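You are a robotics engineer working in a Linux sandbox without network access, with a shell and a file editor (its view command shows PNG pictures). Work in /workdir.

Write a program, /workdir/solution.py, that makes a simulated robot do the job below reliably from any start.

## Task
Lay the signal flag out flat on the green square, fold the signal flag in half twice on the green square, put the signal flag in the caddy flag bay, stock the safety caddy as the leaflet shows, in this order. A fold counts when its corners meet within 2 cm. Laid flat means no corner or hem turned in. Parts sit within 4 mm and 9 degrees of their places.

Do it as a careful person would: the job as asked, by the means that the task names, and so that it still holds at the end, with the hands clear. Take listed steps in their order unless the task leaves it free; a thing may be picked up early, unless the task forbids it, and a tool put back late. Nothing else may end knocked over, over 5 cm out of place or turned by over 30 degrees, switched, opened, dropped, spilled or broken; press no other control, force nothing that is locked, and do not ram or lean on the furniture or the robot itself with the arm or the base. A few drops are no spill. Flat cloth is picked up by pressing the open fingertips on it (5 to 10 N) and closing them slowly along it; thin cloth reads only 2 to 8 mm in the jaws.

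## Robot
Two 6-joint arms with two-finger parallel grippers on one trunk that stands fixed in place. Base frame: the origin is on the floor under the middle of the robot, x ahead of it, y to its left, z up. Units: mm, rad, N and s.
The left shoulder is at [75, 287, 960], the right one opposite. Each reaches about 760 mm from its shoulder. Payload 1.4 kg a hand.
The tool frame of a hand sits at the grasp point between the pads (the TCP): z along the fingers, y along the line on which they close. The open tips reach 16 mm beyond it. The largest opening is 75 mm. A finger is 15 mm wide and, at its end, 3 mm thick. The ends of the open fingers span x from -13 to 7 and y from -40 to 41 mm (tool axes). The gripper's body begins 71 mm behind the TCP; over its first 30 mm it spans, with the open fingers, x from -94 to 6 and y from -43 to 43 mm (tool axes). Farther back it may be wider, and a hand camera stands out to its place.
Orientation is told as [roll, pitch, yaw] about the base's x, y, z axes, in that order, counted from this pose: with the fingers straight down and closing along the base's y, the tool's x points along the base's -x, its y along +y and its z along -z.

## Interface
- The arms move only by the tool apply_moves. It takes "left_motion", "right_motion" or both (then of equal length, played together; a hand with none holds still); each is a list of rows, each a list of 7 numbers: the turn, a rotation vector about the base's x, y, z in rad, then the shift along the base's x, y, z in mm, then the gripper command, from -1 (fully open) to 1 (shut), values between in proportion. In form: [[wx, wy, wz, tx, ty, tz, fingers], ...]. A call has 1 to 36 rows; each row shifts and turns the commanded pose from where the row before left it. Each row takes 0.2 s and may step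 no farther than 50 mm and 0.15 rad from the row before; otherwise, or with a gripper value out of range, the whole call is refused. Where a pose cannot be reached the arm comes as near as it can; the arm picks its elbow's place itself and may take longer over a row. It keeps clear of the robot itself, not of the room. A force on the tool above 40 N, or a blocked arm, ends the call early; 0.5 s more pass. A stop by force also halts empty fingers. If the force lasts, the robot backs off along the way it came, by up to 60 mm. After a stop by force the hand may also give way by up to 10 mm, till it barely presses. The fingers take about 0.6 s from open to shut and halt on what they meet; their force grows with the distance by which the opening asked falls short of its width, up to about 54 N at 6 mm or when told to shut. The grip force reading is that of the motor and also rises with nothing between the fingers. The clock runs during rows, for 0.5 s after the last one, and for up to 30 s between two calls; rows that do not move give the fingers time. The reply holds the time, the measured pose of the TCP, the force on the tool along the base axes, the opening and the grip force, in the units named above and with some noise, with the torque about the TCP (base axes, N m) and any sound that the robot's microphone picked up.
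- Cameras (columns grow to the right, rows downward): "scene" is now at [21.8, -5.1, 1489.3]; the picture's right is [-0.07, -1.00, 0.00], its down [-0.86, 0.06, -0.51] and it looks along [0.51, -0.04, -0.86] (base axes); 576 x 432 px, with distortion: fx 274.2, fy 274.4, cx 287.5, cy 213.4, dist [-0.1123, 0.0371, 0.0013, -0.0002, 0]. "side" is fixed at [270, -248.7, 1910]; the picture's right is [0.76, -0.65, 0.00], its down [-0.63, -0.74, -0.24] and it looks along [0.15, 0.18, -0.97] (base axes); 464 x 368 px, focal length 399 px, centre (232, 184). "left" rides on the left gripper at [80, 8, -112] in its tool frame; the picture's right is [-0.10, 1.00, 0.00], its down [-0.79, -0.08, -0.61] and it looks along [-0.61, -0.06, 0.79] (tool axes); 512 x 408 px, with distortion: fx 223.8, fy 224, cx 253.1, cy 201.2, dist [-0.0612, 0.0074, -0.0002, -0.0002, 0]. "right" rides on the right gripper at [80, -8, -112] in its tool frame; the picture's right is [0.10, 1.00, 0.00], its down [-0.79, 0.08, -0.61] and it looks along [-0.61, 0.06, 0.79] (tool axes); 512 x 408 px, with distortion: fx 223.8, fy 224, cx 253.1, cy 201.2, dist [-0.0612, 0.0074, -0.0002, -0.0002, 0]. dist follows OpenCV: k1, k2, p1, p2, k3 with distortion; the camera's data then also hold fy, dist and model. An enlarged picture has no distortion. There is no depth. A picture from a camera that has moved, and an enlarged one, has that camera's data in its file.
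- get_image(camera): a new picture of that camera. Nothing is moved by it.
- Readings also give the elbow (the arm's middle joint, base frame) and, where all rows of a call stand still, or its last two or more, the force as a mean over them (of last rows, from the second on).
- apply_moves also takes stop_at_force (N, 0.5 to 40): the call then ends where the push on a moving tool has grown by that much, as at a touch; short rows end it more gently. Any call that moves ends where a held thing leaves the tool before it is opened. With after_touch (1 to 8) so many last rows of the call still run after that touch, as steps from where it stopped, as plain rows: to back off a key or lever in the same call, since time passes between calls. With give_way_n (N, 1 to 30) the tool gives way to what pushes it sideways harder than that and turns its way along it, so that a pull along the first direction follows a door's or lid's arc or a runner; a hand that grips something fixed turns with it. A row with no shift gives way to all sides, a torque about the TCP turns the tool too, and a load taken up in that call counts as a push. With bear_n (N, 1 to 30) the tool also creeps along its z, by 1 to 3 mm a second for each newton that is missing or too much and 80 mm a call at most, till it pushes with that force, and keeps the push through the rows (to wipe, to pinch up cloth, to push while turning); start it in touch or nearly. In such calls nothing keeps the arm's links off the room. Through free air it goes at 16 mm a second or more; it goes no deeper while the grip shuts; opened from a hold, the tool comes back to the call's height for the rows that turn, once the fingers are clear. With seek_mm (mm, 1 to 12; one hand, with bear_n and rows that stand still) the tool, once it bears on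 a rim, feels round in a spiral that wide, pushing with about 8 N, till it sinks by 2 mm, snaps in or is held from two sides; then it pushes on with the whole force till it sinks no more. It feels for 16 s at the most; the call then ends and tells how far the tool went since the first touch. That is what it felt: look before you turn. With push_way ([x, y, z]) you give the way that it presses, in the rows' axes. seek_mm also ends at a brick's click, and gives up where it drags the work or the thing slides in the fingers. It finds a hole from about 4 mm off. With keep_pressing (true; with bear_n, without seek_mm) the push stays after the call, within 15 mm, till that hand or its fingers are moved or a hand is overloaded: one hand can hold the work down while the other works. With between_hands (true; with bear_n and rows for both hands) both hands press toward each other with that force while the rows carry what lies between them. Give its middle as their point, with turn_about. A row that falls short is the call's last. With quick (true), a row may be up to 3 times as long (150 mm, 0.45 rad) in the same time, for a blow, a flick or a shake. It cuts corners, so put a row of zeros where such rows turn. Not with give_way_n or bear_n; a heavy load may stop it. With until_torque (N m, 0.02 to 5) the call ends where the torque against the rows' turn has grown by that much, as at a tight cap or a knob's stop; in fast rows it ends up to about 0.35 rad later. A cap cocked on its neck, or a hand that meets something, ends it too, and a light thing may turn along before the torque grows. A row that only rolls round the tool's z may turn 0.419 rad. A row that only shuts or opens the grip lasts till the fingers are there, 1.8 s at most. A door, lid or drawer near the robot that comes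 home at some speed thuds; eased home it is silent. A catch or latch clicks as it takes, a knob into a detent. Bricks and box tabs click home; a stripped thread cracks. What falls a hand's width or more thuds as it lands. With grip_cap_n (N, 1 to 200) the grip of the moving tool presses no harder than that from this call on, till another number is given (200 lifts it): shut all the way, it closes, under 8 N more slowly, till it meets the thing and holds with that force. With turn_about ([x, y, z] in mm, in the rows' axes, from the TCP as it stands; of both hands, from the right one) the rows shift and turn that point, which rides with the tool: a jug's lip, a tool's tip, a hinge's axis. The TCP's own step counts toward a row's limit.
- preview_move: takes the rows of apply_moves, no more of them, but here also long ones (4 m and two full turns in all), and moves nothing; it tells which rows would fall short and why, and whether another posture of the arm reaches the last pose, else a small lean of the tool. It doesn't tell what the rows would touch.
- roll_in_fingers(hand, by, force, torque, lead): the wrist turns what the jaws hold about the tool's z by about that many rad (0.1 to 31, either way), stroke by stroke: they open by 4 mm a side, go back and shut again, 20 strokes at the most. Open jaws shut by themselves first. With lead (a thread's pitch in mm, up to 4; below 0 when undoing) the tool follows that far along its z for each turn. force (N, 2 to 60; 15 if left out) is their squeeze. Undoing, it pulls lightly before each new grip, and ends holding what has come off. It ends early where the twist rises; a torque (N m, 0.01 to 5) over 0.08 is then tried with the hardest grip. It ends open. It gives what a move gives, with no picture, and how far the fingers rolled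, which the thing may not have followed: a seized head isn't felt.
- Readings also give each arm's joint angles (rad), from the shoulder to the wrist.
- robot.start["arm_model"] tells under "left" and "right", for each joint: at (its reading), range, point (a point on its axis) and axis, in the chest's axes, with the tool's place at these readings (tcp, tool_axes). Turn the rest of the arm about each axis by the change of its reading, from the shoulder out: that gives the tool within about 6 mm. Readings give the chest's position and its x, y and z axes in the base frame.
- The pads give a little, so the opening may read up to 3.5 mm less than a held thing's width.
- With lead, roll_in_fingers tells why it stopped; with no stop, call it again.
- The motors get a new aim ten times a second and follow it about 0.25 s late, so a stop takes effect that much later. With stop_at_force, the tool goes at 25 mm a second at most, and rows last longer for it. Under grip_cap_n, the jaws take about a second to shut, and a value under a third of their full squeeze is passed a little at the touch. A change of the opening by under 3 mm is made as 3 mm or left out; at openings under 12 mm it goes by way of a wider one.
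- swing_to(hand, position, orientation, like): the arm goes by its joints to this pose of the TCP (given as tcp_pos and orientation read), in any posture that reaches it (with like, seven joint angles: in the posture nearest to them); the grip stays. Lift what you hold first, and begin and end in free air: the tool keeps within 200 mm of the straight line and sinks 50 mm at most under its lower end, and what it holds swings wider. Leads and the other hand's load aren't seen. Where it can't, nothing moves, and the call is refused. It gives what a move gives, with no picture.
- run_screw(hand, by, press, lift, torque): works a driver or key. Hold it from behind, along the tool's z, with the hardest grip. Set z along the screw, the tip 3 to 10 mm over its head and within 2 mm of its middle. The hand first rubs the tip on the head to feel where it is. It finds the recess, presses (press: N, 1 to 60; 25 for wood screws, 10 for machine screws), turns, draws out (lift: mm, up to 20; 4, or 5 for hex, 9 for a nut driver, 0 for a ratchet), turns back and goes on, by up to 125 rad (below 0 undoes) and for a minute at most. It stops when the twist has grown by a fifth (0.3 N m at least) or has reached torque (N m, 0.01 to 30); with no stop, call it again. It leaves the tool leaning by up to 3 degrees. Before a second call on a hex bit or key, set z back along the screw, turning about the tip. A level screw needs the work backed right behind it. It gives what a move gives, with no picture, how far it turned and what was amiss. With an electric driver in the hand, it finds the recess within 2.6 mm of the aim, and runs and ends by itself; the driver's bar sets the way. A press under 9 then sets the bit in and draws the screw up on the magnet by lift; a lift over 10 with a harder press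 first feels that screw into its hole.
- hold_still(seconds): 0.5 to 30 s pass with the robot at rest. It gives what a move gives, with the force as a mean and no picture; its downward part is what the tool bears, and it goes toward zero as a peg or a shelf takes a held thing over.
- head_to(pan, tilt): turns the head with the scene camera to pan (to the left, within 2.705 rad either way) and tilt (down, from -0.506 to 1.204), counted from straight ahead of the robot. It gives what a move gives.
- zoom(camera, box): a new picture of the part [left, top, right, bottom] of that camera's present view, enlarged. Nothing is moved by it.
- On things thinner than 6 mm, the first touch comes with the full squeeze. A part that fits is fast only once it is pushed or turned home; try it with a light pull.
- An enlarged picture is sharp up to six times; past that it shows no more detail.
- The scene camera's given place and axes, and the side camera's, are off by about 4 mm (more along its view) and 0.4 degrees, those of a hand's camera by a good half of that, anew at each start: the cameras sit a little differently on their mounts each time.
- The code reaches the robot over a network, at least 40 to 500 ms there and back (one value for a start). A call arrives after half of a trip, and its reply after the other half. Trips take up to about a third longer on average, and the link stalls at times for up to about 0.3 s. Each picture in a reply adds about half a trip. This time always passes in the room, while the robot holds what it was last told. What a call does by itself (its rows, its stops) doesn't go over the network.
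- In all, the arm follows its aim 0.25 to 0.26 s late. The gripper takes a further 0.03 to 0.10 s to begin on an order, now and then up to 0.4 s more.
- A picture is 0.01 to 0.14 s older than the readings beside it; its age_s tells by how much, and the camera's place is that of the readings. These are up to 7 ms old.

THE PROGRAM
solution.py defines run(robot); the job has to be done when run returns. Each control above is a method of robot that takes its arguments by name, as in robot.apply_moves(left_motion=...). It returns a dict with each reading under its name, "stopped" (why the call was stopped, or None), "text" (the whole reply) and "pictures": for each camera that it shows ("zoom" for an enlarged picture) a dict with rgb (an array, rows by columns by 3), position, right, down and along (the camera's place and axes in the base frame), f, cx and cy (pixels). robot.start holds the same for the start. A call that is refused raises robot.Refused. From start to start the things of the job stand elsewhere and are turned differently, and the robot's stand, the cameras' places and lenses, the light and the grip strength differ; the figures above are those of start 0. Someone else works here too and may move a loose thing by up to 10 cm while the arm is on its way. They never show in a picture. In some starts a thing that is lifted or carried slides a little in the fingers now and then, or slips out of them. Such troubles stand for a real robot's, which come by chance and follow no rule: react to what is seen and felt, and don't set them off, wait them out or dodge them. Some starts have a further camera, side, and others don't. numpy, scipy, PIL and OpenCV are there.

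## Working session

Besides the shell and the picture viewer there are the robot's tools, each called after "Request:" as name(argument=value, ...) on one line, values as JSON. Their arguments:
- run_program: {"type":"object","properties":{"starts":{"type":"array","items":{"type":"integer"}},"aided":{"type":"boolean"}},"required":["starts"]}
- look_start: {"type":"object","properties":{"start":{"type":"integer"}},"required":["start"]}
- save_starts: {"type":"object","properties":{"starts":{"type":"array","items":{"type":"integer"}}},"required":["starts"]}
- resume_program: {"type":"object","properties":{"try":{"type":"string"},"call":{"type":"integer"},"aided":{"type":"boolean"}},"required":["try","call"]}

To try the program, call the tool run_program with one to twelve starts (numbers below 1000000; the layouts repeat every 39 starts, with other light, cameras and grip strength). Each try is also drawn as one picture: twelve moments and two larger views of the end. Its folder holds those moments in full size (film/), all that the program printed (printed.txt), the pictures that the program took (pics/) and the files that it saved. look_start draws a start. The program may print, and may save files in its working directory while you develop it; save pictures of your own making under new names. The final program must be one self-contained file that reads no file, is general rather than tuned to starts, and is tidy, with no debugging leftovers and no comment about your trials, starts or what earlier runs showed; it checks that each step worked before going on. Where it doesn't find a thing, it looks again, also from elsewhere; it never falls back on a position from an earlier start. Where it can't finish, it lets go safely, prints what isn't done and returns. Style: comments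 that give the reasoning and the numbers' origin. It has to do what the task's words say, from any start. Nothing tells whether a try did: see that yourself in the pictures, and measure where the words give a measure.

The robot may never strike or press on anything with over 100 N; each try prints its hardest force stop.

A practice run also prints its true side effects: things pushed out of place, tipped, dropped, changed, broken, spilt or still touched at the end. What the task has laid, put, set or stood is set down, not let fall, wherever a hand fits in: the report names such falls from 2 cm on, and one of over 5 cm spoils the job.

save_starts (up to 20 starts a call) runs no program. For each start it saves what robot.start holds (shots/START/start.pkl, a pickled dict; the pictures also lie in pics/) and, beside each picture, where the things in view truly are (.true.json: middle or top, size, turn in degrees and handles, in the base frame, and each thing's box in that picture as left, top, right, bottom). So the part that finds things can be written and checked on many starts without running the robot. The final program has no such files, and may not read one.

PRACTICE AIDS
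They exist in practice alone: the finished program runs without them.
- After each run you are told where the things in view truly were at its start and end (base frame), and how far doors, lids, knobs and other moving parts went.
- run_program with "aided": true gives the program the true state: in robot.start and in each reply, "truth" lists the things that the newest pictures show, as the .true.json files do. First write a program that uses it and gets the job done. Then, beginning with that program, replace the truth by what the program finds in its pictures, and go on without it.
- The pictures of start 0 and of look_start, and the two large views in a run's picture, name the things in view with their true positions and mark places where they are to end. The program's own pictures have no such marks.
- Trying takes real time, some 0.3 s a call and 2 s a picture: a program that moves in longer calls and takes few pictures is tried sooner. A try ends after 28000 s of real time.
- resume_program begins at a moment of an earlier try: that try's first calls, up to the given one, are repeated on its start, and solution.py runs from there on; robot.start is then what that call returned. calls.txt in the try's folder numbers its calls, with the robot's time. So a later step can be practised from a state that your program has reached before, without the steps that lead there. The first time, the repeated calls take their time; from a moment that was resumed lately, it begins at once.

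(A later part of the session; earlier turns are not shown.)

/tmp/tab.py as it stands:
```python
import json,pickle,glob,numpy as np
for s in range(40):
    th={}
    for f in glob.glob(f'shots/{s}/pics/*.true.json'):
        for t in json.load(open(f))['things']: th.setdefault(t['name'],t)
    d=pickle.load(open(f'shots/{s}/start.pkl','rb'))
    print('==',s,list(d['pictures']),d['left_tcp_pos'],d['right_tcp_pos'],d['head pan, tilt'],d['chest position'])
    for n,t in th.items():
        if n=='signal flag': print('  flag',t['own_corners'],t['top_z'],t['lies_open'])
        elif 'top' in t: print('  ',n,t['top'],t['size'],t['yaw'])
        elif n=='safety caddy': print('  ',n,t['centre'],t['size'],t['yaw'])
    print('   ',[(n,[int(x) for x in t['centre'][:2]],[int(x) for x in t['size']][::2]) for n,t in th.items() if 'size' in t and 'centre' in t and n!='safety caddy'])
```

```bash
cd /workdir; cat dev/devhead.py; cat dev/e134.py; cat dev/old50.py | sed -n 1,200p
```

```text
import pickle, time, os
np.set_printoptions(precision=2,suppress=True,linewidth=190)
T0=time.time()
_log=open('log.txt','w')
class Counted:
    def __init__(s,robot,n=0): s.r=robot; s.n=n; s.start=robot.start; s.Refused=robot.Refused; s.last=None; s.truth={}; s.trace=open('trace.txt','w'); global ROBOT; ROBOT=s
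    def __getattr__(s,k):
        f=getattr(s.r,k)
        def call(**a):
            if s.n>V.get('limit',9999): raise SystemExit
            s.n+=1; r=f(**a); s.last=r
            for t in r.get('truth',[]) or []: s.truth[t['name']]=t
            if 'clock' in r:
                for h in ('left','right'):
                    if h+'_motion' in a or a.get('hand')==h: print(s.n,r['clock'],h,len(a.get(h+'_motion',[])),{x:y for x,y in a.items() if 'motion' not in x},r[h+'_tcp_pos'],r[h+'_orientation'],r[h+'_wrist_force'],r[h+'_ft_torque'],r[h+'_finger_gap'],r[h+'_grip_force'],r['stopped'],[l for l in r['text'].split('\n') if 'sound' in l or 'hear' in l or 'short' in l],file=s.trace,flush=True)
            return r
        return call
ROBOT=None
def LOG(*a): print('%4.0f #%d'%(time.time()-T0,ROBOT.n if ROBOT else 0),*[round(float(x),2) if isinstance(x,(float,np.floating)) else x for x in a],file=_log,flush=True)
def _flat(o):
    if isinstance(o,(list,tuple)): return type(o)(_flat(x) for x in o)
    if isinstance(o,dict): return {k:_flat(v) for k,v in o.items()}
    if isinstance(o,Counted): return {'__robot__':1}
    if type(o).__name__ in globals() and hasattr(o,'__dict__'): return {'__cls__':type(o).__name__,'d':_flat(vars(o))}
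    return o
def _unflat(o):
    if isinstance(o,(list,tuple)): return type(o)(_unflat(x) for x in o)
    if isinstance(o,dict):
        if '__robot__' in o: return ROBOT
        if '__cls__' in o:
            x=object.__new__(globals()[o['__cls__']]); vars(x).update(_unflat(o['d'])); return x
        return {k:_unflat(v) for k,v in o.items()}
    return o
def mark(b,tag=''):
    pickle.dump(_flat(b),open('state_%d.pkl'%ROBOT.n,'wb')); LOG('MARK',tag)
def restore(robot,run,n):
    Counted(robot,n); return _unflat(pickle.load(open('/workdir/runs/%s/state_%d.pkl'%(run,n),'rb')))
def snap(b,pts,tag):
    v=b.close_up(pts); cv2.imwrite('s%03d_%s.png'%(ROBOT.n,tag),v.rgb[:,:,::-1]); t=ROBOT.truth.get('signal flag')
    if t: LOG('snap',tag,str(t['own_corners']).replace('.0','').replace(' ',''),t['top_z'],t['lies_open'])
    return v
def snap_sq(b,tag): return snap(b,np.vstack([at_height(placed(b.square,box_corners(SQUARE,40)),h) for h in (0,120)]),tag)
def snap_at(b,p,tag,r=70): return snap(b,np.array(p)+r*np.array([[1,1,0],[-1,-1,0],[1,-1,0],[-1,1,0]]),tag)
def snap_hand(b,arm,tag):
    v=b.enlarge(arm.side,arm.lens.at(*arm.camera_pose(*arm.pose)),arm.pose[0]+np.array([[-45,-75,-10],[-45,75,-10],[30,0,20]])@(arm.pose[1]@FINGERS_DOWN).T); cv2.imwrite('s%03d_%s.png'%(ROBOT.n,tag),v.rgb[:,:,::-1])
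def snap_side(b,p,tag,r=120):
    v=b.enlarge('side',View(ROBOT.r.get_image(camera='side')['pictures']['side']),np.array(p)+r*np.array([[1,1,0],[-1,-1,0],[1,-1,0],[-1,1,0]])); ROBOT.n+=1; cv2.imwrite('s%03d_%s.png'%(ROBOT.n,tag),v.rgb[:,:,::-1])
def world(b,p):
    "true base-frame point -> the program's frame"
    t=ROBOT.truth['green square']['top']
    return placed(b.square,np.array(p,float)[...,:2]-t[:2])
def start_up(robot):
    b=Bench(Counted(robot)); L,R=b.left,b.right
    b.park(L); b.park(R); b.survey()
    G=lambda x,y:placed(b.square,(x,y))
    b.calibrate(L,[(G(-60,-100),230,0),(G(30,-220),200,0),(G(-150,-200),150,.6),(G(-150,130),160,-.7),(G(60,-150),130,-.3),(G(-40,-330),150,0),(G(-100,0),220,0)])
    b.park(L); C=lambda x,y:placed(b.caddy,(x,y))
    b.calibrate(R,[(C(-60,-60),260,0),(C(40,-100),220,.6),(C(-100,0),160,-.6),(C(60,30),170,0),(C(-60,200),170,0),(C(-140,120),150,.5),(C(20,0),130,0)])
    b.park(R)
    return b
import json,glob
def start_number(robot):
    t={x['name']:x for x in robot.start.get('truth',[])}
    if 'signal flag' not in t: return 0
    c=np.array(t['signal flag']['own_corners'])
    def d(s):
        j=json.load(open('/workdir/shots/%d/pics/000_scene.true.json'%s)); j=j if isinstance(j,list) else j['things']
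        return length(np.array([x for x in j if x['name']=='signal flag'][0]['own_corners'])-c)
    return min(range(39),key=d)
V={}
def _keep(view,tag):
    cv2.imwrite('s%03d_%s.png'%(ROBOT.n,tag),view.rgb[:,:,::-1]); d={k:x for k,x in vars(view).items() if k not in ('rgb','classes','smooth')}
    pickle.dump((d,dict(ROBOT.truth)),open('s%03d_%s.pkl'%(ROBOT.n,tag),'wb'))
def _tc(b):
    t=ROBOT.truth.get('signal flag')
    if not t or 'green square' not in ROBOT.truth: return None,None
    c=np.array(t['own_corners'],float); c[:,:2]=world(b,c); return c,t
def _gaps(c): return {n:int(round(length(c[i]-c[j]))) for n,i,j in (('AD',0,3),('BC',1,2),('AB',0,1),('DC',3,2),('AC',0,2),('BD',1,3))}
def _show(c,t): return ' '.join('%d,%d,%d'%(*p[:2],p[2]-740) for p in np.round(c))+' top %d open %.2f'%(t['top_z']-740,t['lies_open'])
def DEV_spread(b,view,f):
    _keep(view,'spread'); c,t=_tc(b); e=''
    if t:
        u=unit(c[3,:2]-c[0,:2]); e=(f.pose-np.r_[(c[0,:2]+c[3,:2])/2+HOIST*np.array([u[1],-u[0]]),heading(u)])*[1,1,57.3]; e='err %s | %s'%(np.round(e,1),_show(c,t))
    LOG('SPREAD',np.round(f.pose*[1,1,57.3]),'reach',[int(f.reach(x)) for x in (-130,-50,20,90,130)],'flat' if f.flat else '',e)
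def DEV_folded(b,view,f):
    _keep(view,'folded'); c,t=_tc(b)
    LOG('FOLDED',*((np.round(f.pose*[1,1,57.3]),np.round(f.size)) if f.seen else ()),*((_show(c,t),_gaps(c)) if t else ()))
def DEV_truth(b,tag):
    if not ROBOT.truth: return
    v=b.close_up(at_height(placed(b.square,[[-260,-230],[-260,420],[260,420],[260,-230]]),0)); _keep(v,tag.split()[0]); c,t=_tc(b)
    u=unit(c[3,:2]-c[0,:2]); w=np.array([u[1],-u[0]]); LOG('  ',tag,_show(c,t),'Bw %d Cw %d'%((c[1,:2]-c[0,:2])@w,(c[2,:2]-c[0,:2])@w))
def DEV_mark(o,tag): mark(o.bench,tag)
def DEV_strokes(f,k): return V['strokes'](f,k)
def DEV_drop_opening(): return V['drop']
def DEV_bias(): return V['bias']
def DEV_bite(): return V['bite']
def start_up(robot):
    b=Bench(Counted(robot)); L,R=b.left,b.right
    b.park(L); b.park(R); b.survey()
    G=lambda x,y:placed(b.square,(x,y))
    b.calibrate(L,[(G(30,-220),200,0),(G(-40,-330),150,0),(G(60,-150),130,-.3),(G(-60,-100),230,0),(G(-110,-200),150,.6),(G(-110,130),160,-.7),(G(-100,0),220,0),(G(-60,300),170,-1.2),(G(0,250),150,.9)])
    b.park(L); C=lambda x,y:placed(b.caddy,(x,y))
    b.calibrate(R,[(C(-60,-60),260,0),(C(40,-100),220,.6),(C(-100,0),170,-.6),(C(60,30),170,0),(C(-60,200),170,0),(C(-120,120),150,.5),(C(20,0),130,0)])
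    b.park(R)
    return b
def cloth_all(b,stage=0):
    w=FlagWork(b)
    try:
        if stage<1: flag=w.lay_flat(); mark(b,'flat')
        if stage<2: w.fold_lengthwise(flag if stage<1 else w.look()); strip=w.look_folded(); mark(b,'one')
        if stage<3: w.fold_across(strip if stage<2 else w.look_folded()); packet=w.look_folded(); mark(b,'two')
        if V.get('depth'): w.square_up(packet); packet=w.look_folded(); mark(b,'squared')
        w.stow(packet if stage<3 else w.look_folded()); b.park(b.right); b.overview(); v=b.close_up(at_height(placed(b.caddy,box_corners(CADDY,20)),20)); _keep(v,'bay'); c,t=_tc(b); LOG('BAY',_show(c,t),_gaps(c)); mark(b,'stowed')
    except Failed as e: LOG('FAILED',e)
def auto_restore(robot,run,tag):
    "which of a batch's tries is this a resumption of?"
    r=robot.hold_still(seconds=.5); best=None
    for d in glob.glob('/workdir/runs/%s_start*'%run):
        for l in open(d+'/log.txt'):
            if 'MARK '+tag in l:
                n=int(l.split()[1][1:]); Counted(robot,n+1); b=_unflat(pickle.load(open(d+'/state_%d.pkl'%n,'rb')))
                e=length(b.left.read[0]-r['left_tcp_pos'])+length(b.right.read[0]-r['right_tcp_pos'])
                if best is None or e<best[0]: best=e,d,n
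    e,d,n=best; b=restore(robot,os.path.basename(d),n); ROBOT.n+=1; s=int(d.split('start')[-1]); LOG('restored',d,n,e,time.strftime('%H:%M:%S'))
    return b,s
def right_only(robot):
    b=Bench(Counted(robot)); L,R=b.left,b.right
    b.park(L); b.park(R); b.survey(); C=lambda x,y:placed(b.caddy,(x,y))
    b.calibrate(R,[(C(60,-30),190,0),(C(40,-100),220,.6),(C(60,30),170,-.6),(C(-60,200),170,0),(C(-120,120),150,.5),(C(60,0),130,0)])
    return b
def DEV_keep(view,tag,extra=None):
    tag=tag.replace(' ','_'); _keep(view,tag)
    if extra is not None: pickle.dump(extra,open('x%03d_%s.pkl'%(ROBOT.n,tag),'wb'))
def _foot(b,name):
    t=ROBOT.truth.get(name)
    return None if not t else np.r_[world(b,t['centre']),t['foot_top_z'][0]]
def DEV_error(b,name,foot,axis):
    if name not in ROBOT.truth: return ''
    t=ROBOT.truth[name]; m=foot+axis*SHAPES[name].height/2; return 'err %s tilt %d'%(np.round(m-np.r_[world(b,t['centre']),t['centre'][2]],1),t['tilt'])
def DEV_over(b,name):
    if name not in ROBOT.truth: return ''
    t,c=ROBOT.truth[name],ROBOT.truth['safety caddy']; h=placed(np.r_[c['centre'][:2],math.radians(c['yaw']+90)],HOLES[name][:2])
    return 'true %s z %d tilt %d'%(np.round(t['centre'][:2]-h,1),t['foot_top_z'][0]-774,t['tilt'])
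def stock_all(b):
    s=Stock(b)
    try:
        for name in SHAPES: s.stock(name); mark(s,name)
    except Failed as e: LOG('FAILED',e)
    return s
def DEV_drop(s,name,a,way):
    "practice only: let the part fall somewhere on its way"
    share=V.get('drops',{}).pop(name,None)
    if share is None: return False
    k=max(1,int(share*16)); s.arm.go(*a,step=15); rows=[]; at=s.arm.aimed
    for pose in way[1:]:
        rows+=[s.arm.calibration.reading(*r[s.arm]) for r in divide({s.arm:at},{s.arm:pose},22)]; at=pose
    k=int(share*len(rows)); rows=rows[:k+3]; s.arm.play(rows,[0]*k+[60]*(len(rows)-k)); s.arm.fingers(0); LOG('DROPPED',name,share); return True
def DEV_error(b,name,foot,axis):
    if name not in ROBOT.truth: return ''
    t=ROBOT.truth[name]; m=foot+axis*SHAPES[name].height/2; return 'err %s tilt %d yaw %d/%d'%(np.round(m-np.r_[world(b,t['centre']),t['centre'][2]],1),t['tilt'],t['yaw'],np.degrees(heading(axis)))
def DEV_corner(b,strip,i,j):
    c,t=_tc(b); return local(strip.pose,(c[i,:2]+c[j,:2])/2)
def DEV_both():
    c=np.array(ROBOT.truth['signal flag']['own_corners']); ok=length(c[0]-c[3])<35 and min(c[0,2],c[3,2])>748; LOG('both',ok); return ok
def DEV_look(b,arm,tag):
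    if arm is not b.left: return
    if tag in('down','swept'): return snap_hand(b,arm,'h'+tag)
    R=b.right
    if length(R.aimed[0][:2]-(110,-620))<20:
        p=at_height(placed(b.square,(-30,-400)),200); R.travel(p,tool_axes(1.35,.4),opening=75,clear=190)
    if tag=='opened': DEV_truth(b,tag)
    v,_=b.hand_view(R,arm.tip+np.array([[130,0,40],[-130,0,40],[130,-70,-50],[-130,-70,-50]])); cv2.imwrite('s%03d_r%s.png'%(ROBOT.n,tag),v.rgb[::-1,::-1,::-1])
def run(robot):
    n=start_number(robot)
    try:
        b=start_up(robot); LOG('start',n); mark(b,'ready')
        grips=[[(45,1.5),(45,3),(55,2)],[(32,1.5),(45,1.5),(55,2)],[(45,0),(32,3),(55,2)]][n%3]
        V.update(fly=1,grips=grips,inset=[66,42][n//3%2],landing=[[(60,45),(25,24),(0,12)],[(30,60),(0,45),(0,14)]][n>6],inset3=[66,45][n%2],bite=[36,45][n//2%2],dip3=2.5,limit=520)
        LOG(V); w=FlagWork(b)
        try:
            for k in range(2):
                flag=w.lay_flat(); mark(b,'flat')
                if w.fold_lengthwise(flag): break
                w.spread_out(); w.look_folded(); mark(b,'respread')
            strip=w.look_folded(); mark(b,'one')
            w.fold_over(strip); packet=w.look_folded(); mark(b,'two')
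            w.stow(packet); b.park(b.right); b.overview(); v=b.close_up(at_height(placed(b.caddy,box_corners(CADDY,20)),20)); _keep(v,'bay'); c,t=_tc(b); LOG('BAY',_show(c,t),_gaps(c)); mark(b,'stowed')
        except Failed as e: LOG('FAILED',e)
    except SystemExit: LOG('LIMIT')
# ---------------------------------------------------------------------------
# Handling the flag
# ---------------------------------------------------------------------------
NEAREST_TIP = 260.0      # nearer than this, a spun hand's camera meets the robot's own deck
HOLDS_CLOTH = 0.7        # empty jaws read 0.0; two layers about 1.8
STILL = np.zeros(3)


def pressing(force):
    return {"bear_n": force, "push_way": [0, 0, -1]}


def lower(hands, opening, heights):
    """Bring fingertips over their spots, {arm: (xy, axes)}, and down by stages. Each stage
    steers out what the joints' friction left of the one before."""
    for arm, (xy, R) in hands.items():
        arm.travel(tcp_for(at_height(xy, 60), R), R, opening)
    follow({arm: [(tcp_for(at_height(xy, heights[0] + 10), R), R)] for arm, (xy, R) in hands.items()},
           step=25, rest=2)
    for height in heights:
        ease({arm: at_height(xy, height) - arm.tip for arm, (xy, _) in hands.items()}, 3)


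def press(hands, opening, force):
    lower(hands, opening, (10, -2))
    ease(dict.fromkeys(hands, STILL), 3, **pressing(force))
    LOG("down", *[x for a, (xy, R) in hands.items() for x in (a.tip - at_height(xy, 0), a.force)])


def unload(arms):
    """Rise off the bench. Pressing has moved the command, so it is taken up anew in free air."""
    ease(dict.fromkeys(arms, 22 * UP), 5)
    for arm in arms:
        arm.resume_from_reading()


def pinch(hands, opening, force):
    """Gather the cloth between pressing fingertips into a ridge, grip it and lift it a little.
    The ridge stands up in the last 19 mm; shutting these at once keeps it from slipping out."""
    for harder in (0, 2, 4):
        press(hands, opening, force + harder)
        ease(dict.fromkeys(hands, STILL), round((opening - 19) / 4), opening=19, rest=2,
             **pressing(force + harder))
        ease(dict.fromkeys(hands, STILL), 1, opening=0, rest=0)
        unload(hands)
        LOG("pinched", *[a.gap for a in hands])
        hands = {arm: spot for arm, spot in hands.items() if arm.gap < HOLDS_CLOTH}
        if not hands:
            return
    raise Failed("the flag could not be pinched up")


def carry(ways, step=8.0):
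    """Take held cloth along {arm: [(fingertip place, axes), ...]} and check that it came along."""
    follow({arm: [arm.leaned(tcp_for(tip, R), R, slack=0.08) for tip, R in way] for arm, way in ways.items()},
           step=step)
    LOG("carried", *[x for a in ways for x in (a.tip, a.gap)])
    return all(arm.gap >= HOLDS_CLOTH for arm in ways)


def upright_pose(arm, xy, R):
    """The TCP's pose with the fingertips on the bench, leaning no more than a firm arm needs."""
    return arm.leaned(tcp_for(at_height(xy, 0), R), R, slack=0.14)


def glide(ways, force):
    """Slide pressing fingertips along {arm: [(xy, axes), ...]}, a place a row."""
    plans = {}
    for arm, way in ways.items():
        z = (arm.aimed[0] + arm.aimed[1] @ TIP_IN_TOOL)[2]
        poses = [arm.calibration.reading(*arm.leaned(tcp_for(np.r_[xy, z], R), R, slack=0.14)) for xy, R in way]
        plans[arm] = poses, [arm.opening] * len(poses)
    why = play(plans, **pressing(force))
    LOG("glided", *[x for arm, way in ways.items() for x in (arm.tip - at_height(way[-1][0], 0), arm.force)])
    return why


class Tow:
    """The flag dragged from one pose to another, on an arc, by one pressing fingertip.

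    The bench's friction acts as at a radius r round the middle of the cloth's weight. On an arc of
    radius R it has no moment about a point r * r / R outside the middle, so the cloth does not
    twist under a fingertip there. A lead along the way keeps it trailing straight."""

    def __init__(self, flag, start, goal):
        self.flag, self.start, self.angle = flag, start, wrap(goal[2] - start[2])
        self.chord = placed(goal, flag.middle) - placed(start, flag.middle)
        way = heading(self.chord) - self.angle / 2 - start[2]
        offset = flag.radius ** 2 * 2 * math.sin(self.angle / 2) / max(length(self.chord), 1.0)
        # Cloth buckles when over about 100 mm of it are pushed ahead of the fingertip.
        lead = 50.0 if flag.shortfall > 45 else np.clip(min(np.array(FLAG) / 2 / (np.abs(toward(way)) + 1e-9)) - 105, 50, 70)
        self.contact = flag.middle + lead * toward(way) - offset * toward(way + math.pi / 2)
        self.run = 8 * length(self.tip(0.125) - self.tip(0))

    def pose(self, share):
        yaw, turns = self.start[2] + share * self.angle, self.angle / (2 * math.pi)
        run = share * length(self.chord) * np.sinc(share * turns) / np.sinc(turns)
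        middle = (placed(self.start, self.flag.middle)
                  + run * toward(heading(self.chord) + (share - 1) * self.angle / 2))
        return np.r_[middle - placed(np.array([0, 0, yaw]), self.flag.middle), yaw]

    def tip(self, share):
        return placed(self.pose(share), self.contact)


class Hold:
    """Pressing fingertips on points of the flag, {arm: own xy}, that slide it about."""

    FORCE = 4.0
    YAWS = {"left": -0.35, "right": 0.45}     # the hands' cameras then stand away from each other

    def __init__(self, pose, contacts, opening=0):
        self.pose, self.contacts = pose, {arm: np.array(own, float) for arm, own in contacts.items()}
        self.yaws = {arm: self.YAWS[arm.side] - pose[2] for arm in contacts}
        self.trim = 0.0
        press({arm: (xy, upright_pose(arm, xy, R)[1]) for arm, (xy, R) in self.hands(pose).items()}, opening, self.FORCE)
        self.offset = self.excess()

    def line(self):
        """Unit vectors, in the flag's axes, that point away from the other fingertip."""
        middle = np.mean(list(self.contacts.values()), axis=0)
        return {arm: unit(own - middle) for arm, own in self.contacts.items()}

    def excess(self):
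        """How much farther apart the fingertips are than their points of the flag."""
        return sum((local(self.pose, arm.tip) - self.contacts[arm]) @ out for arm, out in self.line().items())

    def hands(self, pose):
        return {arm: (placed(pose, self.contacts[arm] + out * self.trim / 2), tool_axes(pose[2] + self.yaws[arm]))
                for arm, out in self.line().items()}

    def reaches(self, pose):
        """Whether the hands get there without leaning by over 42 degrees."""
        poses = {arm: upright_pose(arm, *spot) for arm, spot in self.hands(pose).items()}
        return all(-R[2, 2] > math.cos(math.radians(42)) and arm.slack(p, R) >= 0.14 for arm, (p, R) in poses.items())

    def slide(self, goal, wider=0.0):
        """Take the flag to a pose while the fingertips draw apart by some mm. The joints' friction
        would let their distance stray by up to 10 mm, so it is steered every 12 rows."""
        start, before, after = self.pose, self.hands(self.pose), self.hands(goal)
        goal = np.r_[goal[:2], start[2] + wrap(goal[2] - start[2])]
        count = max(math.ceil(max(length(after[arm][0] - before[arm][0]) for arm in before) / 3.5),
                    math.ceil(abs(wider) / 2.5), 3)
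        for part in np.array_split(np.arange(1, count + 1), math.ceil(count / 12)):
            correction, rows = -0.8 * (self.excess() - self.offset), []
            for k in part:
                for arm, out in self.line().items():
                    self.contacts[arm] += out * wider / 2 / count
                self.trim += correction / len(part)
                self.pose = start + (goal - start) * k / count
                rows.append(self.hands(self.pose))
            glide({arm: [row[arm] for row in rows] for arm in self.contacts}, self.FORCE)
            LOG("spacing", self.excess() - self.offset, self.trim)

    def wait(self, rows):
        ease(dict.fromkeys(self.contacts, STILL), rows, **pressing(self.FORCE))

    def release(self):
        unload(list(self.contacts))


class FlagWork:
    """Flattens, folds and stows the flag. The left hand works alone unless said otherwise."""

    def __init__(self, bench):
        self.bench, self.left, self.right = bench, bench.left, bench.right

    def on_square(self, x, y, yaw=0.0):
        return np.r_[placed(self.bench.square, (x, y)), self.bench.square[2] + yaw]

    def views(self):
        """Wide pictures of the flag's side of the bench, each from another turn of the head."""
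        self.bench.park(self.left)
        self.bench.park(self.right)
        for pan, tilt in ((0.25, 1.0), (-0.1, 1.0), (0.6, 0.9)):
            self.bench.face(pan, tilt)
            yield self.bench.overview()

    def look(self):
        for wide in self.views():
            rough = spot_flag(wide, self.on_square(-260, -340)[:2], self.on_square(480, 620)[:2])
            if rough is not None:
                view = self.bench.close_up(at_height(placed(rough, box_corners(FLAG, 30)), 0))
                flag = Spread(view, rough)
                DEV_spread(self.bench, view, flag)
                if flag.seen:
                    return flag
        raise Failed("the flag was not found")

    def look_folded(self):
        corners = placed(self.bench.square, box_corners(SQUARE, 8))
        for _ in self.views():
            view = self.bench.close_up(at_height(corners, 0))
            folded = Folded(view, corners.min(0), corners.max(0))
            DEV_folded(self.bench, view, folded)
            if folded.seen:
                return folded
        raise Failed("the folded flag was not found")

    # ----- towing -----------------------------------------------------------
```

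```bash
cd /workdir; sed -n 200,460p dev/old50.py | sed -n '/def fold_across/,$p'; cat src/30_bench.py src/40_flag.py
```

```text
    def fold_across(self, strip):
        """The strip is lifted by its middle and laid down doubled in the same way."""
        arm, yaw = self.left, strip.pose[2]
        y = strip.span(1, 0, width=100).mean() + DEV_bias()
        near, far = strip.span(0, y, width=60)
        R = tool_axes(yaw)
        # Only beside the crease does a pinch raise both layers. The ridge runs right across and
        # stays standing, so it can be taken again in its middle, from where the strip hangs square.
        start, middle = placed(strip.pose, [(near + 15, y), ((near + far) / 2 - 3, y)])
        LOG("spots", start, middle)
        pinch({arm: (start, R)}, 72, 6)
        carry({arm: [(at_height(start, 32), R)]})
        ease({arm: STILL}, 6, opening=72)
        DEV_truth(self.bench, "ridge")
        arm.go(tcp_for(at_height(middle, 32), R), R, step=8)
        arm.shift(at_height(middle, 8) - arm.tip, step=6, rest=1)
        if V['press']:
            ease({arm: at_height(middle, -2) - arm.tip}, 3)
            ease({arm: STILL}, 3, **pressing(5))
            ease({arm: STILL}, 10, opening=19, rest=1, **pressing(5))
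        else:
            ease({arm: STILL}, 8, opening=19, rest=0)
        ease({arm: STILL}, 1, opening=0, rest=0)
        if V['press']:
            unload([arm])
        DEV_truth(self.bench, "regrip")
        # A long shallow drag draws the under half out straight. It ends where the right hand
        # can reach the fold, with room for a finger between fold and caddy.
        x, square = max(-95, 300 - self.bench.square[0]), tool_axes(self.bench.square[2])
        held = carry({arm: [(at_height(middle, 180), R)]}, step=10)
        DEV_truth(self.bench, "hang")
        carry({arm: [(at_height(self.on_square(x, y), 190), square) for y in (100, 200)]}, step=20)
        way = [(160, 160), (100, 140), (20, 115), (-60, 80), (-110, 50), (-140, 20)]
        held &= carry({arm: [(at_height(self.on_square(x, y), height), square) for y, height in way]}, step=10)
        ease({arm: STILL}, 4, opening=30)
        ease({arm: np.array([0, -10, 70])}, 6)
        return held

    def square_up(self, packet):
        """Push in what sticks out at the loose corners, first at the far edge, then at the end."""
        depth = V['depth']; V['narrow'] = V['side']
        left = packet.span(1, packet.size[0] / 2 - 25, width=40)[1]
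        far = packet.span(0, left - 28, width=40)[1]
        self.nudge(*placed(packet.pose, [(far + 14, left - 30), (far - depth, left - 30)]))
        DEV_truth(self.bench, "xpush")
        self.nudge(*placed(packet.pose, [(far - depth - 12, left + 14), (far - depth - 12, left - depth)]))

    def stow(self, packet):
        """The right hand takes all four layers at the last fold: one finger pins them while the
        other sweeps the fold up against it. The packet then trails over the wall into the bay."""
        arm, opening, bite = self.right, 56, DEV_bite()
        x = packet.span(0, 0, width=100).mean()
        left = toward(packet.pose[2] + math.pi / 2)
        pin = placed(packet.pose, (x, packet.span(1, x)[0] + bite))
        spot = pin - left * (opening / 2 + 1.5)
        R = arm.level_axes([spot, pin], heading(left))
        lower({arm: (spot, R)}, opening, (25, 12, 0))
        ease({arm: STILL}, 3, **pressing(6))
        ease({arm: np.r_[left * (opening - 19) / 2, 0]}, 10, opening=19, rest=2, **pressing(6))
        ease({arm: np.r_[left * 7, 0]}, 1, opening=0, rest=0)
        unload([arm])
        DEV_truth(self.bench, "nose")
        # Along the bay's middle line, from its left wall: y and height.
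        way = [(150, 58), (112, 62), (40, 55), (-30, 40), (-76, 20)]
        caddy, upright = self.bench.caddy, tool_axes(self.bench.caddy[2])
        held = carry({arm: [(at_height(pin - 10 * left, 45), R)]
                      + [(at_height(placed(caddy, (BAY_MIDDLE[0], y)), height), upright) for y, height in way]})
        ease({arm: STILL}, 4, opening=22)
        ease({arm: 70 * UP}, 7)
        return held


# ---------------------------------------------------------------------------
# The bench as the cameras show it
# ---------------------------------------------------------------------------
# What the gripper hides from its own camera at any opening, as (right, down) over depth.
GRIPPER_IN_VIEW = np.array([[-0.36, -0.2], [0.36, -0.2], [0.95, 0.35], [0.95, 1.2], [-0.95, 1.2], [-0.95, 0.35]])


class Bench:
    """Knows where the green square and the caddy are, and takes calibrated pictures."""

    def __init__(self, robot):
        self.robot = robot
        self.left, self.right = Arm(robot, "left"), Arm(robot, "right")
        self.head_error = np.zeros(6)
        self.square = self.caddy = self.head = self.gaze = None

    def park(self, arm):
        """Lift a hand and take it to the side, out of the head camera's view of the bench."""
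        spot = np.array([110.0, 620.0 if arm is self.left else -620.0, TABLE + 240])
        if length(arm.aimed[0] - spot) > 10:
            arm.travel(spot, tool_axes(arm.azimuth(spot), 0.25), clear=110 if arm is self.left else 190)

    def mounted(self, view):
        """A head picture, its pose corrected for how the camera sits on its mount."""
        return view.nudged(np.r_[view.R @ self.head_error[:3], view.R @ self.head_error[3:]])

    def face(self, pan, tilt=1.0):
        if self.gaze != (pan, tilt):
            self.gaze = pan, tilt
            self.robot.head_to(pan=pan, tilt=tilt)
            self.left.rest()        # a picture may be 0.14 s older than the pose told with it

    def overview(self):
        self.head = self.mounted(View(self.robot.get_image(camera="scene")["pictures"]["scene"]))
        return self.head

    def enlarge(self, camera, wide, points):
        """An enlarged picture of the part of a camera's wide view that holds the points."""
        uv = wide.project(np.reshape(points, (-1, 3)))
        half = np.minimum(np.maximum(np.ptp(uv, axis=0) / 2 + 4, 24), wide.size / 2)
        middle = np.clip((uv.min(0) + uv.max(0)) / 2, half, wide.size - half)
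        box = [int(v) for v in (*(middle - half), *(middle + half))]
        return View(self.robot.zoom(camera=camera, box=box)["pictures"]["zoom"])

    def close_up(self, points):
        """An enlarged picture of these points from the head, its pose corrected."""
        return self.mounted(self.enlarge("scene", self.head, points))

    @staticmethod
    def spot_square(view):
        plan = Plan(view, (100, -800), (900, 800), 0, 5.0)
        green, wood = plan.mask(GREEN), plan.mask(WOOD)
        pose, score = plan.best_match(
            [(green, lambda own: 2.0 * within(own, SQUARE) - within(own, SQUARE, 40)),
             (wood, lambda own: -1.0 * within(own, SQUARE))], np.radians(np.arange(-88, 92, 2)), 330)
        # The flag hides up to three quarters of it.
        return pose if score > 0.12 * np.prod(SQUARE) else None

    @staticmethod
    def spot_caddy(view):
        plan = Plan(view, (100, -800), (900, 800), FOAM, 5.0)

        def rim(own):
            return within(own, CADDY, 2) & ~within(own, FOAM_SIZE, 0, FOAM_MIDDLE)

        pose, score = plan.best_match(
            [(plan.mask(ORANGE), lambda own: 1.0 * rim(own)),
             (plan.mask(DARK), lambda own: 1.0 * within(own, FOAM_SIZE, 0, FOAM_MIDDLE)),
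             (plan.mask(WOOD, GREEN), lambda own: -1.0 * within(own, CADDY))],
            np.radians(np.arange(-180, 180, 3)), 210)
        return pose if score > 0.3 * np.prod(CADDY) else None

    def survey(self):
        """Find square and caddy. Their known sizes on the level bench also show how the head
        camera sits on its mount (off by about 4 mm and 0.4 degrees)."""
        for pan, tilt in ((-0.12, 1.0), (0.25, 0.95), (-0.45, 0.95), (0.0, 0.75)):
            self.face(pan, tilt)
            wide = self.overview()
            square, caddy = self.spot_square(wide), self.spot_caddy(wide)
            if square is None or caddy is None:
                continue
            of_square = self.close_up(at_height(placed(square, box_corners(SQUARE, 25)), 0))
            of_caddy = self.close_up(at_height(placed(caddy, box_corners(CADDY, 30)), 20))

            def scene(x):
                return [(of_square.nudged(x), square_outline(x[6:9])),
                        (of_caddy.nudged(x), caddy_outline(x[9:], wide.p))]

            fit = Fit(scene, np.r_[np.zeros(6), square, caddy],
                      np.r_[[0.007] * 3, [4.0] * 3, [30, 30, 0.1] * 2], reaches=(20, 14, 9, 5, 3, 2))
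            if fit.agreeing > 300:
                self.head_error = np.r_[fit.x[:3] @ wide.R, fit.x[3:6] @ wide.R]
                self.square, self.caddy = fit.x[6:9], fit.x[9:]
                return
        raise Failed("the green square and the caddy were not found")

    def find_caddy(self):
        """Look anew where the caddy stands: it slides easily, and someone may move it."""
        for pan, tilt in ((-0.45, 1.0), (-0.12, 0.9), (-0.75, 0.9)):
            self.face(pan, tilt)
            wide = self.overview()
            caddy = self.spot_caddy(wide)
            if caddy is None:
                continue
            view = self.close_up(at_height(placed(caddy, box_corners(CADDY, 30)), 20))
            fit = Fit(lambda x: [(view, caddy_outline(x, wide.p))], caddy, [30, 30, 0.1], reaches=(20, 14, 9, 5, 3, 2))
            LOG("caddy", fit.agreeing, (fit.x - self.caddy) * (1, 1, 57.3))
            if fit.agreeing > 70:
                self.caddy = fit.x
                return
        raise Failed("the caddy was not found")

    def hand_view(self, arm, points=None):
        """A picture from a hand, enlarged if points are given, posed by the calibration.
        Also gives the hand's reading at that moment."""
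        if points is None:
            view = View(self.robot.get_image(camera=arm.side)["pictures"][arm.side])
        else:
            wide = arm.lens.at(*arm.camera_pose(*arm.pose))
            view = self.enlarge(arm.side, wide, points)
        read = arm.hand_pose(view)
        return view.at(*arm.camera_pose(*arm.calibration.true(*read))), read

    def rough_turn(self, view):
        """Before any calibration a hand is off by up to 7 degrees. Try turns of its camera
        until the colours on and round square and caddy fall into place."""
        grid = np.stack(np.meshgrid(np.arange(-240, 241, 12.0), np.arange(-240, 241, 12.0)), -1).reshape(-1, 2)
        patches = [(self.caddy, within(grid, BAY, -4, BAY_MIDDLE), FOAM, ORANGE),
                   (self.caddy, within(grid, (110, 215), 0, (95, 0)), FOAM, DARK),
                   (self.caddy, within(grid, (20, 234), 0, (180, 0)), RIM, WOOD),
                   (self.square, within(grid, SQUARE, -4) & ~within(grid, SQUARE, -30), 0, GREEN),
                   (self.square, within(grid, SQUARE, 30) & ~within(grid, SQUARE, 4), 0, WOOD)]
        points = np.vstack([at_height(placed(pose, grid[part]), height) for pose, part, height, _ in patches])
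        wanted = np.concatenate([np.full(part.sum(), colour) for _, part, _, colour in patches])

        def score(twist):
            seen = sample(view.classes, view.nudged(np.r_[twist, 0, 0, 0]).project(points), smooth=False)
            return (seen == wanted).sum() - 3 * ((seen != wanted) & np.isin(seen, (WOOD, ORANGE, GREEN))).sum()

        best = np.zeros(3)
        for spacing in np.radians([2.0, 0.7]):
            ticks = spacing * np.arange(-4, 5)
            best = max(best + np.stack(np.meshgrid(ticks, ticks, ticks), -1).reshape(-1, 3), key=score)
        return best

    def sight(self, arm):
        """Measure a hand's true pose against square and caddy and teach its calibration."""
        view, read = self.hand_view(arm)
        view.hide(GRIPPER_IN_VIEW * view.f + view.centre)
        of_caddy = caddy_outline(self.caddy, view.p)
        outline, tcp = square_outline(self.square) + of_caddy, arm.hand_pose(view)[0]
        # The fit runs in units of twice the calibration's own doubt.
        scale = 2 * np.linalg.cholesky(arm.calibration.doubt(*read))

        def posed(x):
            twist, shift = np.split(scale @ x, 2)
            return view.at(tcp + turn(twist) @ (view.p - tcp) + shift, turn(twist) @ view.R)

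        unsure = length(scale[:3]) > 0.04
        starts = [np.zeros(6)]
        if unsure:
            twist = self.rough_turn(view)
            starts.append(np.linalg.solve(scale, np.r_[twist, np.cross(twist, tcp - view.p)]))
        fit = max((Fit(lambda x: [(posed(x), outline)], np.zeros(6), np.ones(6), first=first,
                       reaches=(14, 10, 7, 5, 3, 2) if unsure else (8, 5, 3, 2)) for first in starts),
                  key=lambda fit: fit.agreeing)
        # A false match leaves most of the caddy's edges that are in view unmet.
        in_view = (sample(view.classes, posed(fit.x).project(of_caddy.points), smooth=False) > 0).sum()
        good = fit.agreeing > max(40, 0.75 * fit.found.sum(), 0.5 * in_view) and length(fit.x) < 3
        LOG("sight", arm.side, tcp, "%d/%d/%d:%.1f%s" % (fit.agreeing, fit.found.sum(), in_view, length(fit.x), "u" * unsure), np.degrees((scale @ fit.x)[:3]), (scale @ fit.x)[3:])
        if good:
            back = np.linalg.inv(scale)
            arm.calibration.learn(read, arm.hand_pose(posed(fit.x)), back.T @ fit.information @ back)
        return good

    def least_tilt(self, arm, p, spin=0.0, slack=0.12):
        """The most upright tool axes with which an arm reaches a point."""
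        for tilt in np.radians(np.arange(0, 61, 5)):
            R = tool_axes(arm.azimuth(p), tilt, spin)
            if arm.slack(p, R) > slack:
                break
        return R

    def calibrate(self, arm, stations):
        """Sight the bench from stations (xy, height, spin) until the arm knows its errors."""
        for xy, height, spin in stations:
            p = at_height(xy, height)
            arm.travel(p, self.least_tilt(arm, p, spin), opening=FULL_GAP, clear=110)
            arm.rest()
            self.sight(arm)
        if len(arm.calibration.sightings) < 3:
            raise Failed(f"the {arm.side} hand's camera could not make out the bench")


# ---------------------------------------------------------------------------
# Seeing the flag
# ---------------------------------------------------------------------------
# The flag's own x runs along the hoist, from its yellow to its red end; its y points to the
# hoist. Its origin is where its middle would be if it lay flat.
HOIST = FLAG[1] / 2
BACKGROUND = [WOOD, GREEN]


def hoist_outline(pose):
    """The edges of the flag's hoist end, which lies flat whatever the fly does."""
    def edge(a, b, inner, outer):
        return straight_edge(*at_height(placed(pose, [a, b]), 0), inner, outer, count=40)

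    x, inner, end = FLAG[0] / 2, HOIST - BAND, HOIST - 200
    return (edge((x, HOIST), (-x, HOIST), [PALE], BACKGROUND)
            + edge((-x, inner), (x - 30, inner), [PALE], [YELLOW])
            + edge((-x, inner), (-x, end), [YELLOW], BACKGROUND)
            + edge((x, end), (x, inner - 20), [RED], BACKGROUND))


def spot_flag(view, low, high):
    """The flag's rough pose, from its white band with the yellow beside it; None if not there."""
    plan = Plan(view, low, high, 0, 5.0)

    def box(size, y):
        return lambda own: 1.0 * within(own + (0, HOIST - 60), size, 0, (0, y))

    def side(own, margin):
        own = own + (0, HOIST - 60)
        return 1.0 * within(own, (FLAG[0] + 2 * margin, 140), 0, (0, HOIST - 70 + margin))

    def yellow(own):
        x, y = np.moveaxis(own + (0, HOIST - 60), -1, 0)
        return side(own, 0) * (y < HOIST - BAND) * np.sign(y / FLAG[1] - x / FLAG[0])

    # The pattern is centred 60 mm inside the hoist, which keeps it small.
    pose, score = plan.best_match(
        [(plan.mask(PALE), lambda own: 2 * box((FLAG[0], BAND), HOIST - BAND / 2)(own)),
         (plan.mask(YELLOW), yellow),
         (plan.mask(*BACKGROUND), lambda own: 0.5 * side(own, 15) - 1.5 * side(own, 0))],
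        np.radians(np.arange(-180, 180, 4)), 185)
    return np.r_[placed(pose, (0, 60 - HOIST)), pose[2]] if score > 22000 else None


def cloth_mask(classes, *more):
    """The largest patch of flag colours. Red and yellow blur to orange where they meet."""
    mask = ndimage.binary_closing(np.isin(classes, (RED, YELLOW, *more)), iterations=3)
    labels, count = ndimage.label(ndimage.binary_opening(ndimage.binary_fill_holes(mask), iterations=2))
    return (labels == 1 + np.bincount(labels.ravel(), minlength=2)[1:].argmax()) & (count > 0)


class Spread:
    """The unfolded flag in a picture: its pose, and how far the cloth reaches from the hoist.
    Where that is less than the flag's length, the rest lies turned over on it as a flap."""

    def __init__(self, view, rough):
        fit = Fit(lambda pose: [(view, hoist_outline(pose))], rough, [15, 15, 0.07], reaches=(20, 12, 7))
        self.pose, self.seen = fit.x, (np.abs(fit.miss) < 4).sum() > 70
        self.xs, self.ys = np.arange(-190.0, 191, 2), np.arange(HOIST - BAND - 5, -HOIST - 45, -2)
        own = np.stack(np.meshgrid(self.xs, self.ys, indexing="ij"), -1)
        classes = sample(view.classes, view.project(at_height(placed(self.pose, own), 0)), smooth=False)
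        self.mask = cloth_mask(np.pad(classes, ((0, 0), (6, 0)), mode="edge"))[:, 6:]
        self.reaches = BAND + 4 + 2.0 * self.mask.sum(1)

        self.shortfall = FLAG[1] - min(self.reach(x) for x in range(-130, 131, 20))   # depth of the flap
        inside = np.abs(self.xs) < 125
        slope, middle = np.polyfit(self.xs[inside], HOIST - self.reaches[inside], 1)
        out = unit([slope, -1.0])

        def laid_back(points):
            return points - 2 * np.maximum((points - (0, middle)) @ out, 0)[:, None] * out

        self.flap_corner = max(laid_back(box_corners(FLAG)[2:]), key=lambda corner: corner[1])
        # The middle of the cloth's weight, and its mean distance from there.
        grid = laid_back(np.stack(np.meshgrid(*[np.linspace(-0.49, 0.49, 50)] * 2), -1).reshape(-1, 2) * FLAG)
        self.middle = grid.mean(0)
        self.radius = np.linalg.norm(grid - self.middle, axis=1).mean()

    def reach(self, x):
        return float(np.median(self.reaches[np.abs(self.xs - x) < 9]))

    def sides(self, y):
        """Own x of the two long edges at own y."""
        rows = self.mask[:, np.abs(self.ys - y) < 9].mean(1) > 0.5
        return (self.xs[rows][0] - 1, self.xs[rows][-1] + 1) if rows.any() else (0.0, 0.0)

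    @property
    def flat(self):
        # A hem that turns in takes 40 mm or more; a slight wave takes up to about 15.
        widths = [np.ptp(self.sides(y)) for y in range(-160, 151, 20)]
        return self.shortfall < 22 and min(widths) > FLAG[0] - 24


class Folded:
    """The folded flag on the square: a rectangle that lies roughly square to the bench.
    Its pose has x pointing away from the robot; size is its depth and width."""

    def __init__(self, view, low, high, height=3.0):
        plan = Plan(view, low, high, height, 1.5)
        self.classes, self.xy = plan.classes, plan.xy
        self.mask = cloth_mask(plan.classes, PALE)
        self.seen = self.mask.sum() * 1.5 ** 2 > 0.15 * np.prod(FLAG)
        if not self.seen:
            return
        points = plan.xy[self.mask]
        # Taken four times, the directions of a rectangle's sides all agree.
        slope = [ndimage.gaussian_filter(1.0 * self.mask, 4, order=order) for order in ((1, 0), (0, 1))]
        yaw = np.angle(((slope[0] + 1j * slope[1]) ** 4).sum()) / 4
        self.pose = np.r_[points.mean(0), yaw]
        self.points = local(self.pose, points)
        self.size = np.array([np.ptp(self.span(0, 0)), np.ptp(self.span(1, 0))])

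    def span(self, axis, at, width=24):
        """From where to where the cloth runs along one of its own axes, at a place on the other."""
        near = self.points[np.abs(self.points[:, 1 - axis] - at) < width / 2, axis]
        return np.percentile(near, [1, 99]) + np.array([-1, 1]) * 0.01 * np.ptp(near)
```

```bash
cd /workdir; cat dev/mock.py; cat /tmp/m1.py; cat dev/tab.py; cat tools/b.sh; grep -E "FOLDED|took|goal|landed|opened|lifted|over " runs/134_start3/log.txt runs/134_start4/log.txt runs/134_start10/log.txt | cut -c1-230
```

```text
# offline dry run: kinematic robot, saved pictures
import os,sys,glob,pickle
os.makedirs('/tmp/mock',exist_ok=True); os.chdir('/tmp/mock')
exec(open('/workdir/solution.py').read())
def load_view(f):
    d,tr=pickle.load(open(f[:-4]+'.pkl','rb'))
    v=object.__new__(View); vars(v).update(d); v.rgb=np.ascontiguousarray(cv2.imread(f)[:,:,::-1]); v.classes=colour_classes(v.rgb); v.smooth=cv2.GaussianBlur(v.rgb.astype(np.float32),(0,0),.7)
    return v,tr
class Fake:
    Refused=RuntimeError; start={}
    def __init__(s): s.low=9; s.rows=0
    def bind(s,b): s.b=b; s.p={a.side:[a.aim[0].copy(),a.aim[1].copy(),75.] for a in (b.left,b.right)}
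    def reply(s):
        r={'stopped':None,'text':'','clock':0}
        for h,(p,R,g) in s.p.items():
            r.update({h+'_tcp_pos':p.tolist(),h+'_orientation':Rotation.from_matrix(R@FINGERS_DOWN.T).as_euler('xyz').tolist(),h+'_finger_gap':max(g,2.),h+'_wrist_force':[0,0,0],h+'_ft_torque':[0,0,0],h+'_grip_force':0})
        return r
    def hold_still(s,**k): return s.reply()
    head_to=hold_still
    def apply_moves(s,**k):
        for h in s.p:
            rows=k.get(h+'_motion',[]); assert len(rows)<=36; s.rows+=len(rows)
            for w in rows:
                assert length(w[:3])<=.15 and length(w[3:6])<=50,w
                s.p[h]=[s.p[h][0]+w[3:6],turn(w[:3])@s.p[h][1],(1-w[6])*37.5]
                q=joint_angles(h,*s.p[h][:2]); room=np.minimum(q-JOINT_LOW,JOINT_HIGH-q); s.low=min(s.low,room.min())
                if room.min()<.03: print('TIGHT',h,s.p[h][0].round(),room.round(2))
            if rows and VERBOSE: a=getattr(s.b,h); p,R=a.calibration.true(*s.p[h][:2]); print('  ',h,len(rows),(p+R@TIP_IN_TOOL).round(),'tilt',round(math.degrees(math.acos(min(1,-R[2,2])))),'gap',round(s.p[h][2]),{x:y for x,y in k.items() if 'motion' not in x and x!='push_way'})
        return s.reply()
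VERBOSE=0
def LOG(*a):
    if VERBOSE: print(*a)
def setup(run,s,tag):
    d='/workdir/runs/%s_start%d'%(run,s); n=[int(l.split()[1][1:]) for l in open(d+'/log.txt') if 'MARK '+tag in l][0]
    f=Fake(); b=restore(f,os.path.basename(d),n); f.bind(b)
    pic=[x for x in sorted(glob.glob(d+'/s[0-9]*.pkl')) if int(os.path.basename(x)[1:4])<=n][-1][:-4]+'.png'
    v,tr=load_view(pic); ROBOT.truth=tr
    Bench.close_up=lambda self,p:v; Bench.overview=lambda self:v; Bench.enlarge=lambda self,*a:v; Bench.hand_view=lambda self,*a:(v,None)
    return b,f
exec(open('/workdir/dev/mock.py').read())
V.update(fly=1,grips=[(45,1.5)],inset=50,landing=[(60,45),(25,24),(0,12)],inset3=45,bite=45,dip3=2.5)
DEV_both=lambda:True
for s in (1,7,11):
    VERBOSE=s==7; print('start',s)
    b,f=setup('132',s,'flat'); w=FlagWork(b); w.fold_lengthwise(w.look())
    b,f=setup('132',s,'one'); w=FlagWork(b); w.fold_over(w.look_folded())
    b,f=setup('132',s,'two'); w=FlagWork(b); w.stow(w.look_folded())
    b,f=setup('132',s,'one'); w=FlagWork(b); w.spread_out()
import sys,re,glob,numpy as np
run=sys.argv[1]; tags=sys.argv[2].split(',')
for s in sorted(int(d.split('start')[1]) for d in glob.glob('runs/%s_start*'%run)):
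    row=[]; last=None
    for l in open('runs/%s_start%d/log.txt'%(run,s)):
        m=re.findall(r'(-?\d+),(-?\d+),(-?\d+)',l)
        if len(m)==4: last=np.array(m,int)
        w=l.split()
        t=w[3] if w[2]=='MARK' and len(w)>3 else w[2] if len(m)==4 else None
        if t in tags and last is not None:
            A,B,C,D=last; f=lambda v:'%d,%d'%tuple(v[:2]) if t!='hang' else '%d,z%d'%(v[0],v[2])
            if t in('flat','dropped','placed','smooth'): row.append('%s AD%d AB%d DC%d BC%d'%(t,*[np.linalg.norm(v) for v in(A-D,A-B,D-C,B-C)]))
            else: row.append('%s %s/%s'%(t,f(A-D),f(B-C))+(' AB %s DC %s'%(f(A-B),f(D-C)) if np.linalg.norm(A-B)<100 else '')+(' [%d]'%max(np.linalg.norm(last[:,None]-last,axis=2).ravel()) if np.linalg.norm(A-B)<100 and t!='hang' else ''))
        if 'FAILED' in l or 'STOPPED' in l: row.append(' '.join(w[2:]))
    print(s,' | '.join(row))
#!/bin/bash
# build a development solution: modules + the given experiment
cd /workdir; cat src/[0-8]*.py dev/devhead.py "$@" > solution.py; python3 -m py_compile solution.py
runs/134_start3/log.txt:1164 #163 FOLDED [380. 178.  -1.] [145. 374.] 450,366,0 442,-11,0 446,-12,1 450,360,1 top 9 open 0.49 {'AD': 6, 'BC': 4, 'AB': 377, 'DC': 372, 'AC': 378, 'BD': 371}
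runs/134_start3/log.txt:1257 #174 took 2.3 [ 0.24  6.3  18.27]
runs/134_start3/log.txt:1280 #176    lifted 449,270,61 443,-5,0 447,-7,1 447,271,66 top 80 open 0.39 Bw -249 Cw -249
runs/134_start3/log.txt:1319 #178 goal [403.55  38.73] inset -42.09
runs/134_start3/log.txt:1349 #180    over 450,157,73 440,-9,0 443,-13,1 448,158,78 top 92 open 0.30 Bw -152 Cw -155
runs/134_start3/log.txt:1421 #186    landed 443,42,10 440,-14,0 442,-20,0 440,43,14 top 33 open 0.25 Bw -54 Cw -59
runs/134_start3/log.txt:1440 #189    opened 444,40,18 440,-14,0 441,-20,0 439,39,26 top 42 open 0.25 Bw -52 Cw -58
runs/134_start3/log.txt:1464 #195 FOLDED [385.  85.  -6.] [146. 186.] 443,21,19 440,-14,0 442,-20,0 439,10,18 top 28 open 0.25 {'AD': 12, 'BC': 6, 'AB': 40, 'DC': 35, 'AC': 45, 'BD': 30}
runs/134_start3/log.txt:1537 #204 took 1.8 [-3.07 -2.49 11.89]
runs/134_start4/log.txt:1541 #227 FOLDED [376. 238.  -1.] [130. 367.] 443,414,0 429,48,0 437,48,0 440,403,6 top 19 open 0.44 {'AD': 13, 'BC': 8, 'AB': 366, 'DC': 355, 'AC': 366, 'BD': 355}
runs/134_start4/log.txt:1604 #238 took 2.0 [-0.26  5.7  15.98]
runs/134_start4/log.txt:1623 #240    lifted 437,320,83 429,53,0 436,53,1 438,314,76 top 94 open 0.35 Bw 51 Cw 44
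runs/134_start4/log.txt:1654 #242 goal [390.36  85.51] inset -42.35
runs/134_start4/log.txt:1678 #244    over 433,190,95 417,38,0 424,35,1 434,184,88 top 108 open 0.28 Bw 40 Cw 34
runs/134_start4/log.txt:1714 #248    landed 416,67,37 421,22,0 426,16,1 417,60,26 top 46 open 0.23 Bw 1 Cw -2
runs/134_start4/log.txt:1726 #251    opened 410,54,38 421,22,0 426,17,1 414,52,27 top 38 open 0.24 Bw 23 Cw 25
runs/134_start4/log.txt:1748 #257 FOLDED [376. 121. -11.] [142. 184.] 410,36,7 421,22,0 426,17,1 415,42,2 top 28 open 0.24 {'AD': 9, 'BC': 7, 'AB': 19, 'DC': 27, 'AC': 26, 'BD': 21}
runs/134_start4/log.txt:1847 #266 took 1.6 [-0.95 -4.85 12.12]
runs/134_start10/log.txt:1155 #182 FOLDED [375. 174.   0.] [144. 376.] 441,364,0 444,-13,0 444,-15,1 439,361,2 top 10 open 0.49 {'AD': 4, 'BC': 2, 'AB': 377, 'DC': 376, 'AC': 379, 'BD': 374}
runs/134_start10/log.txt:1239 #193 took 1.5 [ 0.22  4.18 17.02]
runs/134_start10/log.txt:1264 #195    lifted 432,283,78 445,-9,0 445,-11,1 435,263,78 top 82 open 0.38 Bw 30 Cw 30
runs/134_start10/log.txt:1299 #197 goal [403.72  21.74] inset -40.73
runs/134_start10/log.txt:1329 #199    over 443,124,86 444,-10,0 444,-13,1 442,124,89 top 89 open 0.29 Bw -133 Cw -136
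runs/134_start10/log.txt:1393 #203    landed 437,17,31 444,-11,0 443,-14,1 440,17,29 top 34 open 0.24 Bw 27 Cw 30
runs/134_start10/log.txt:1413 #206    opened 434,13,23 443,-11,0 443,-14,1 442,13,25 top 25 open 0.24 Bw 23 Cw 26
runs/134_start10/log.txt:1444 #212 FOLDED [381.  81.  -1.] [147. 182.] 437,8,22 444,-11,0 443,-14,1 440,6,23 top 23 open 0.24 {'AD': 4, 'BC': 3, 'AB': 30, 'DC': 30, 'AC': 31, 'BD': 29}
runs/134_start10/log.txt:1538 #221 took 2.0 [-1.01 -3.38 15.76]
```

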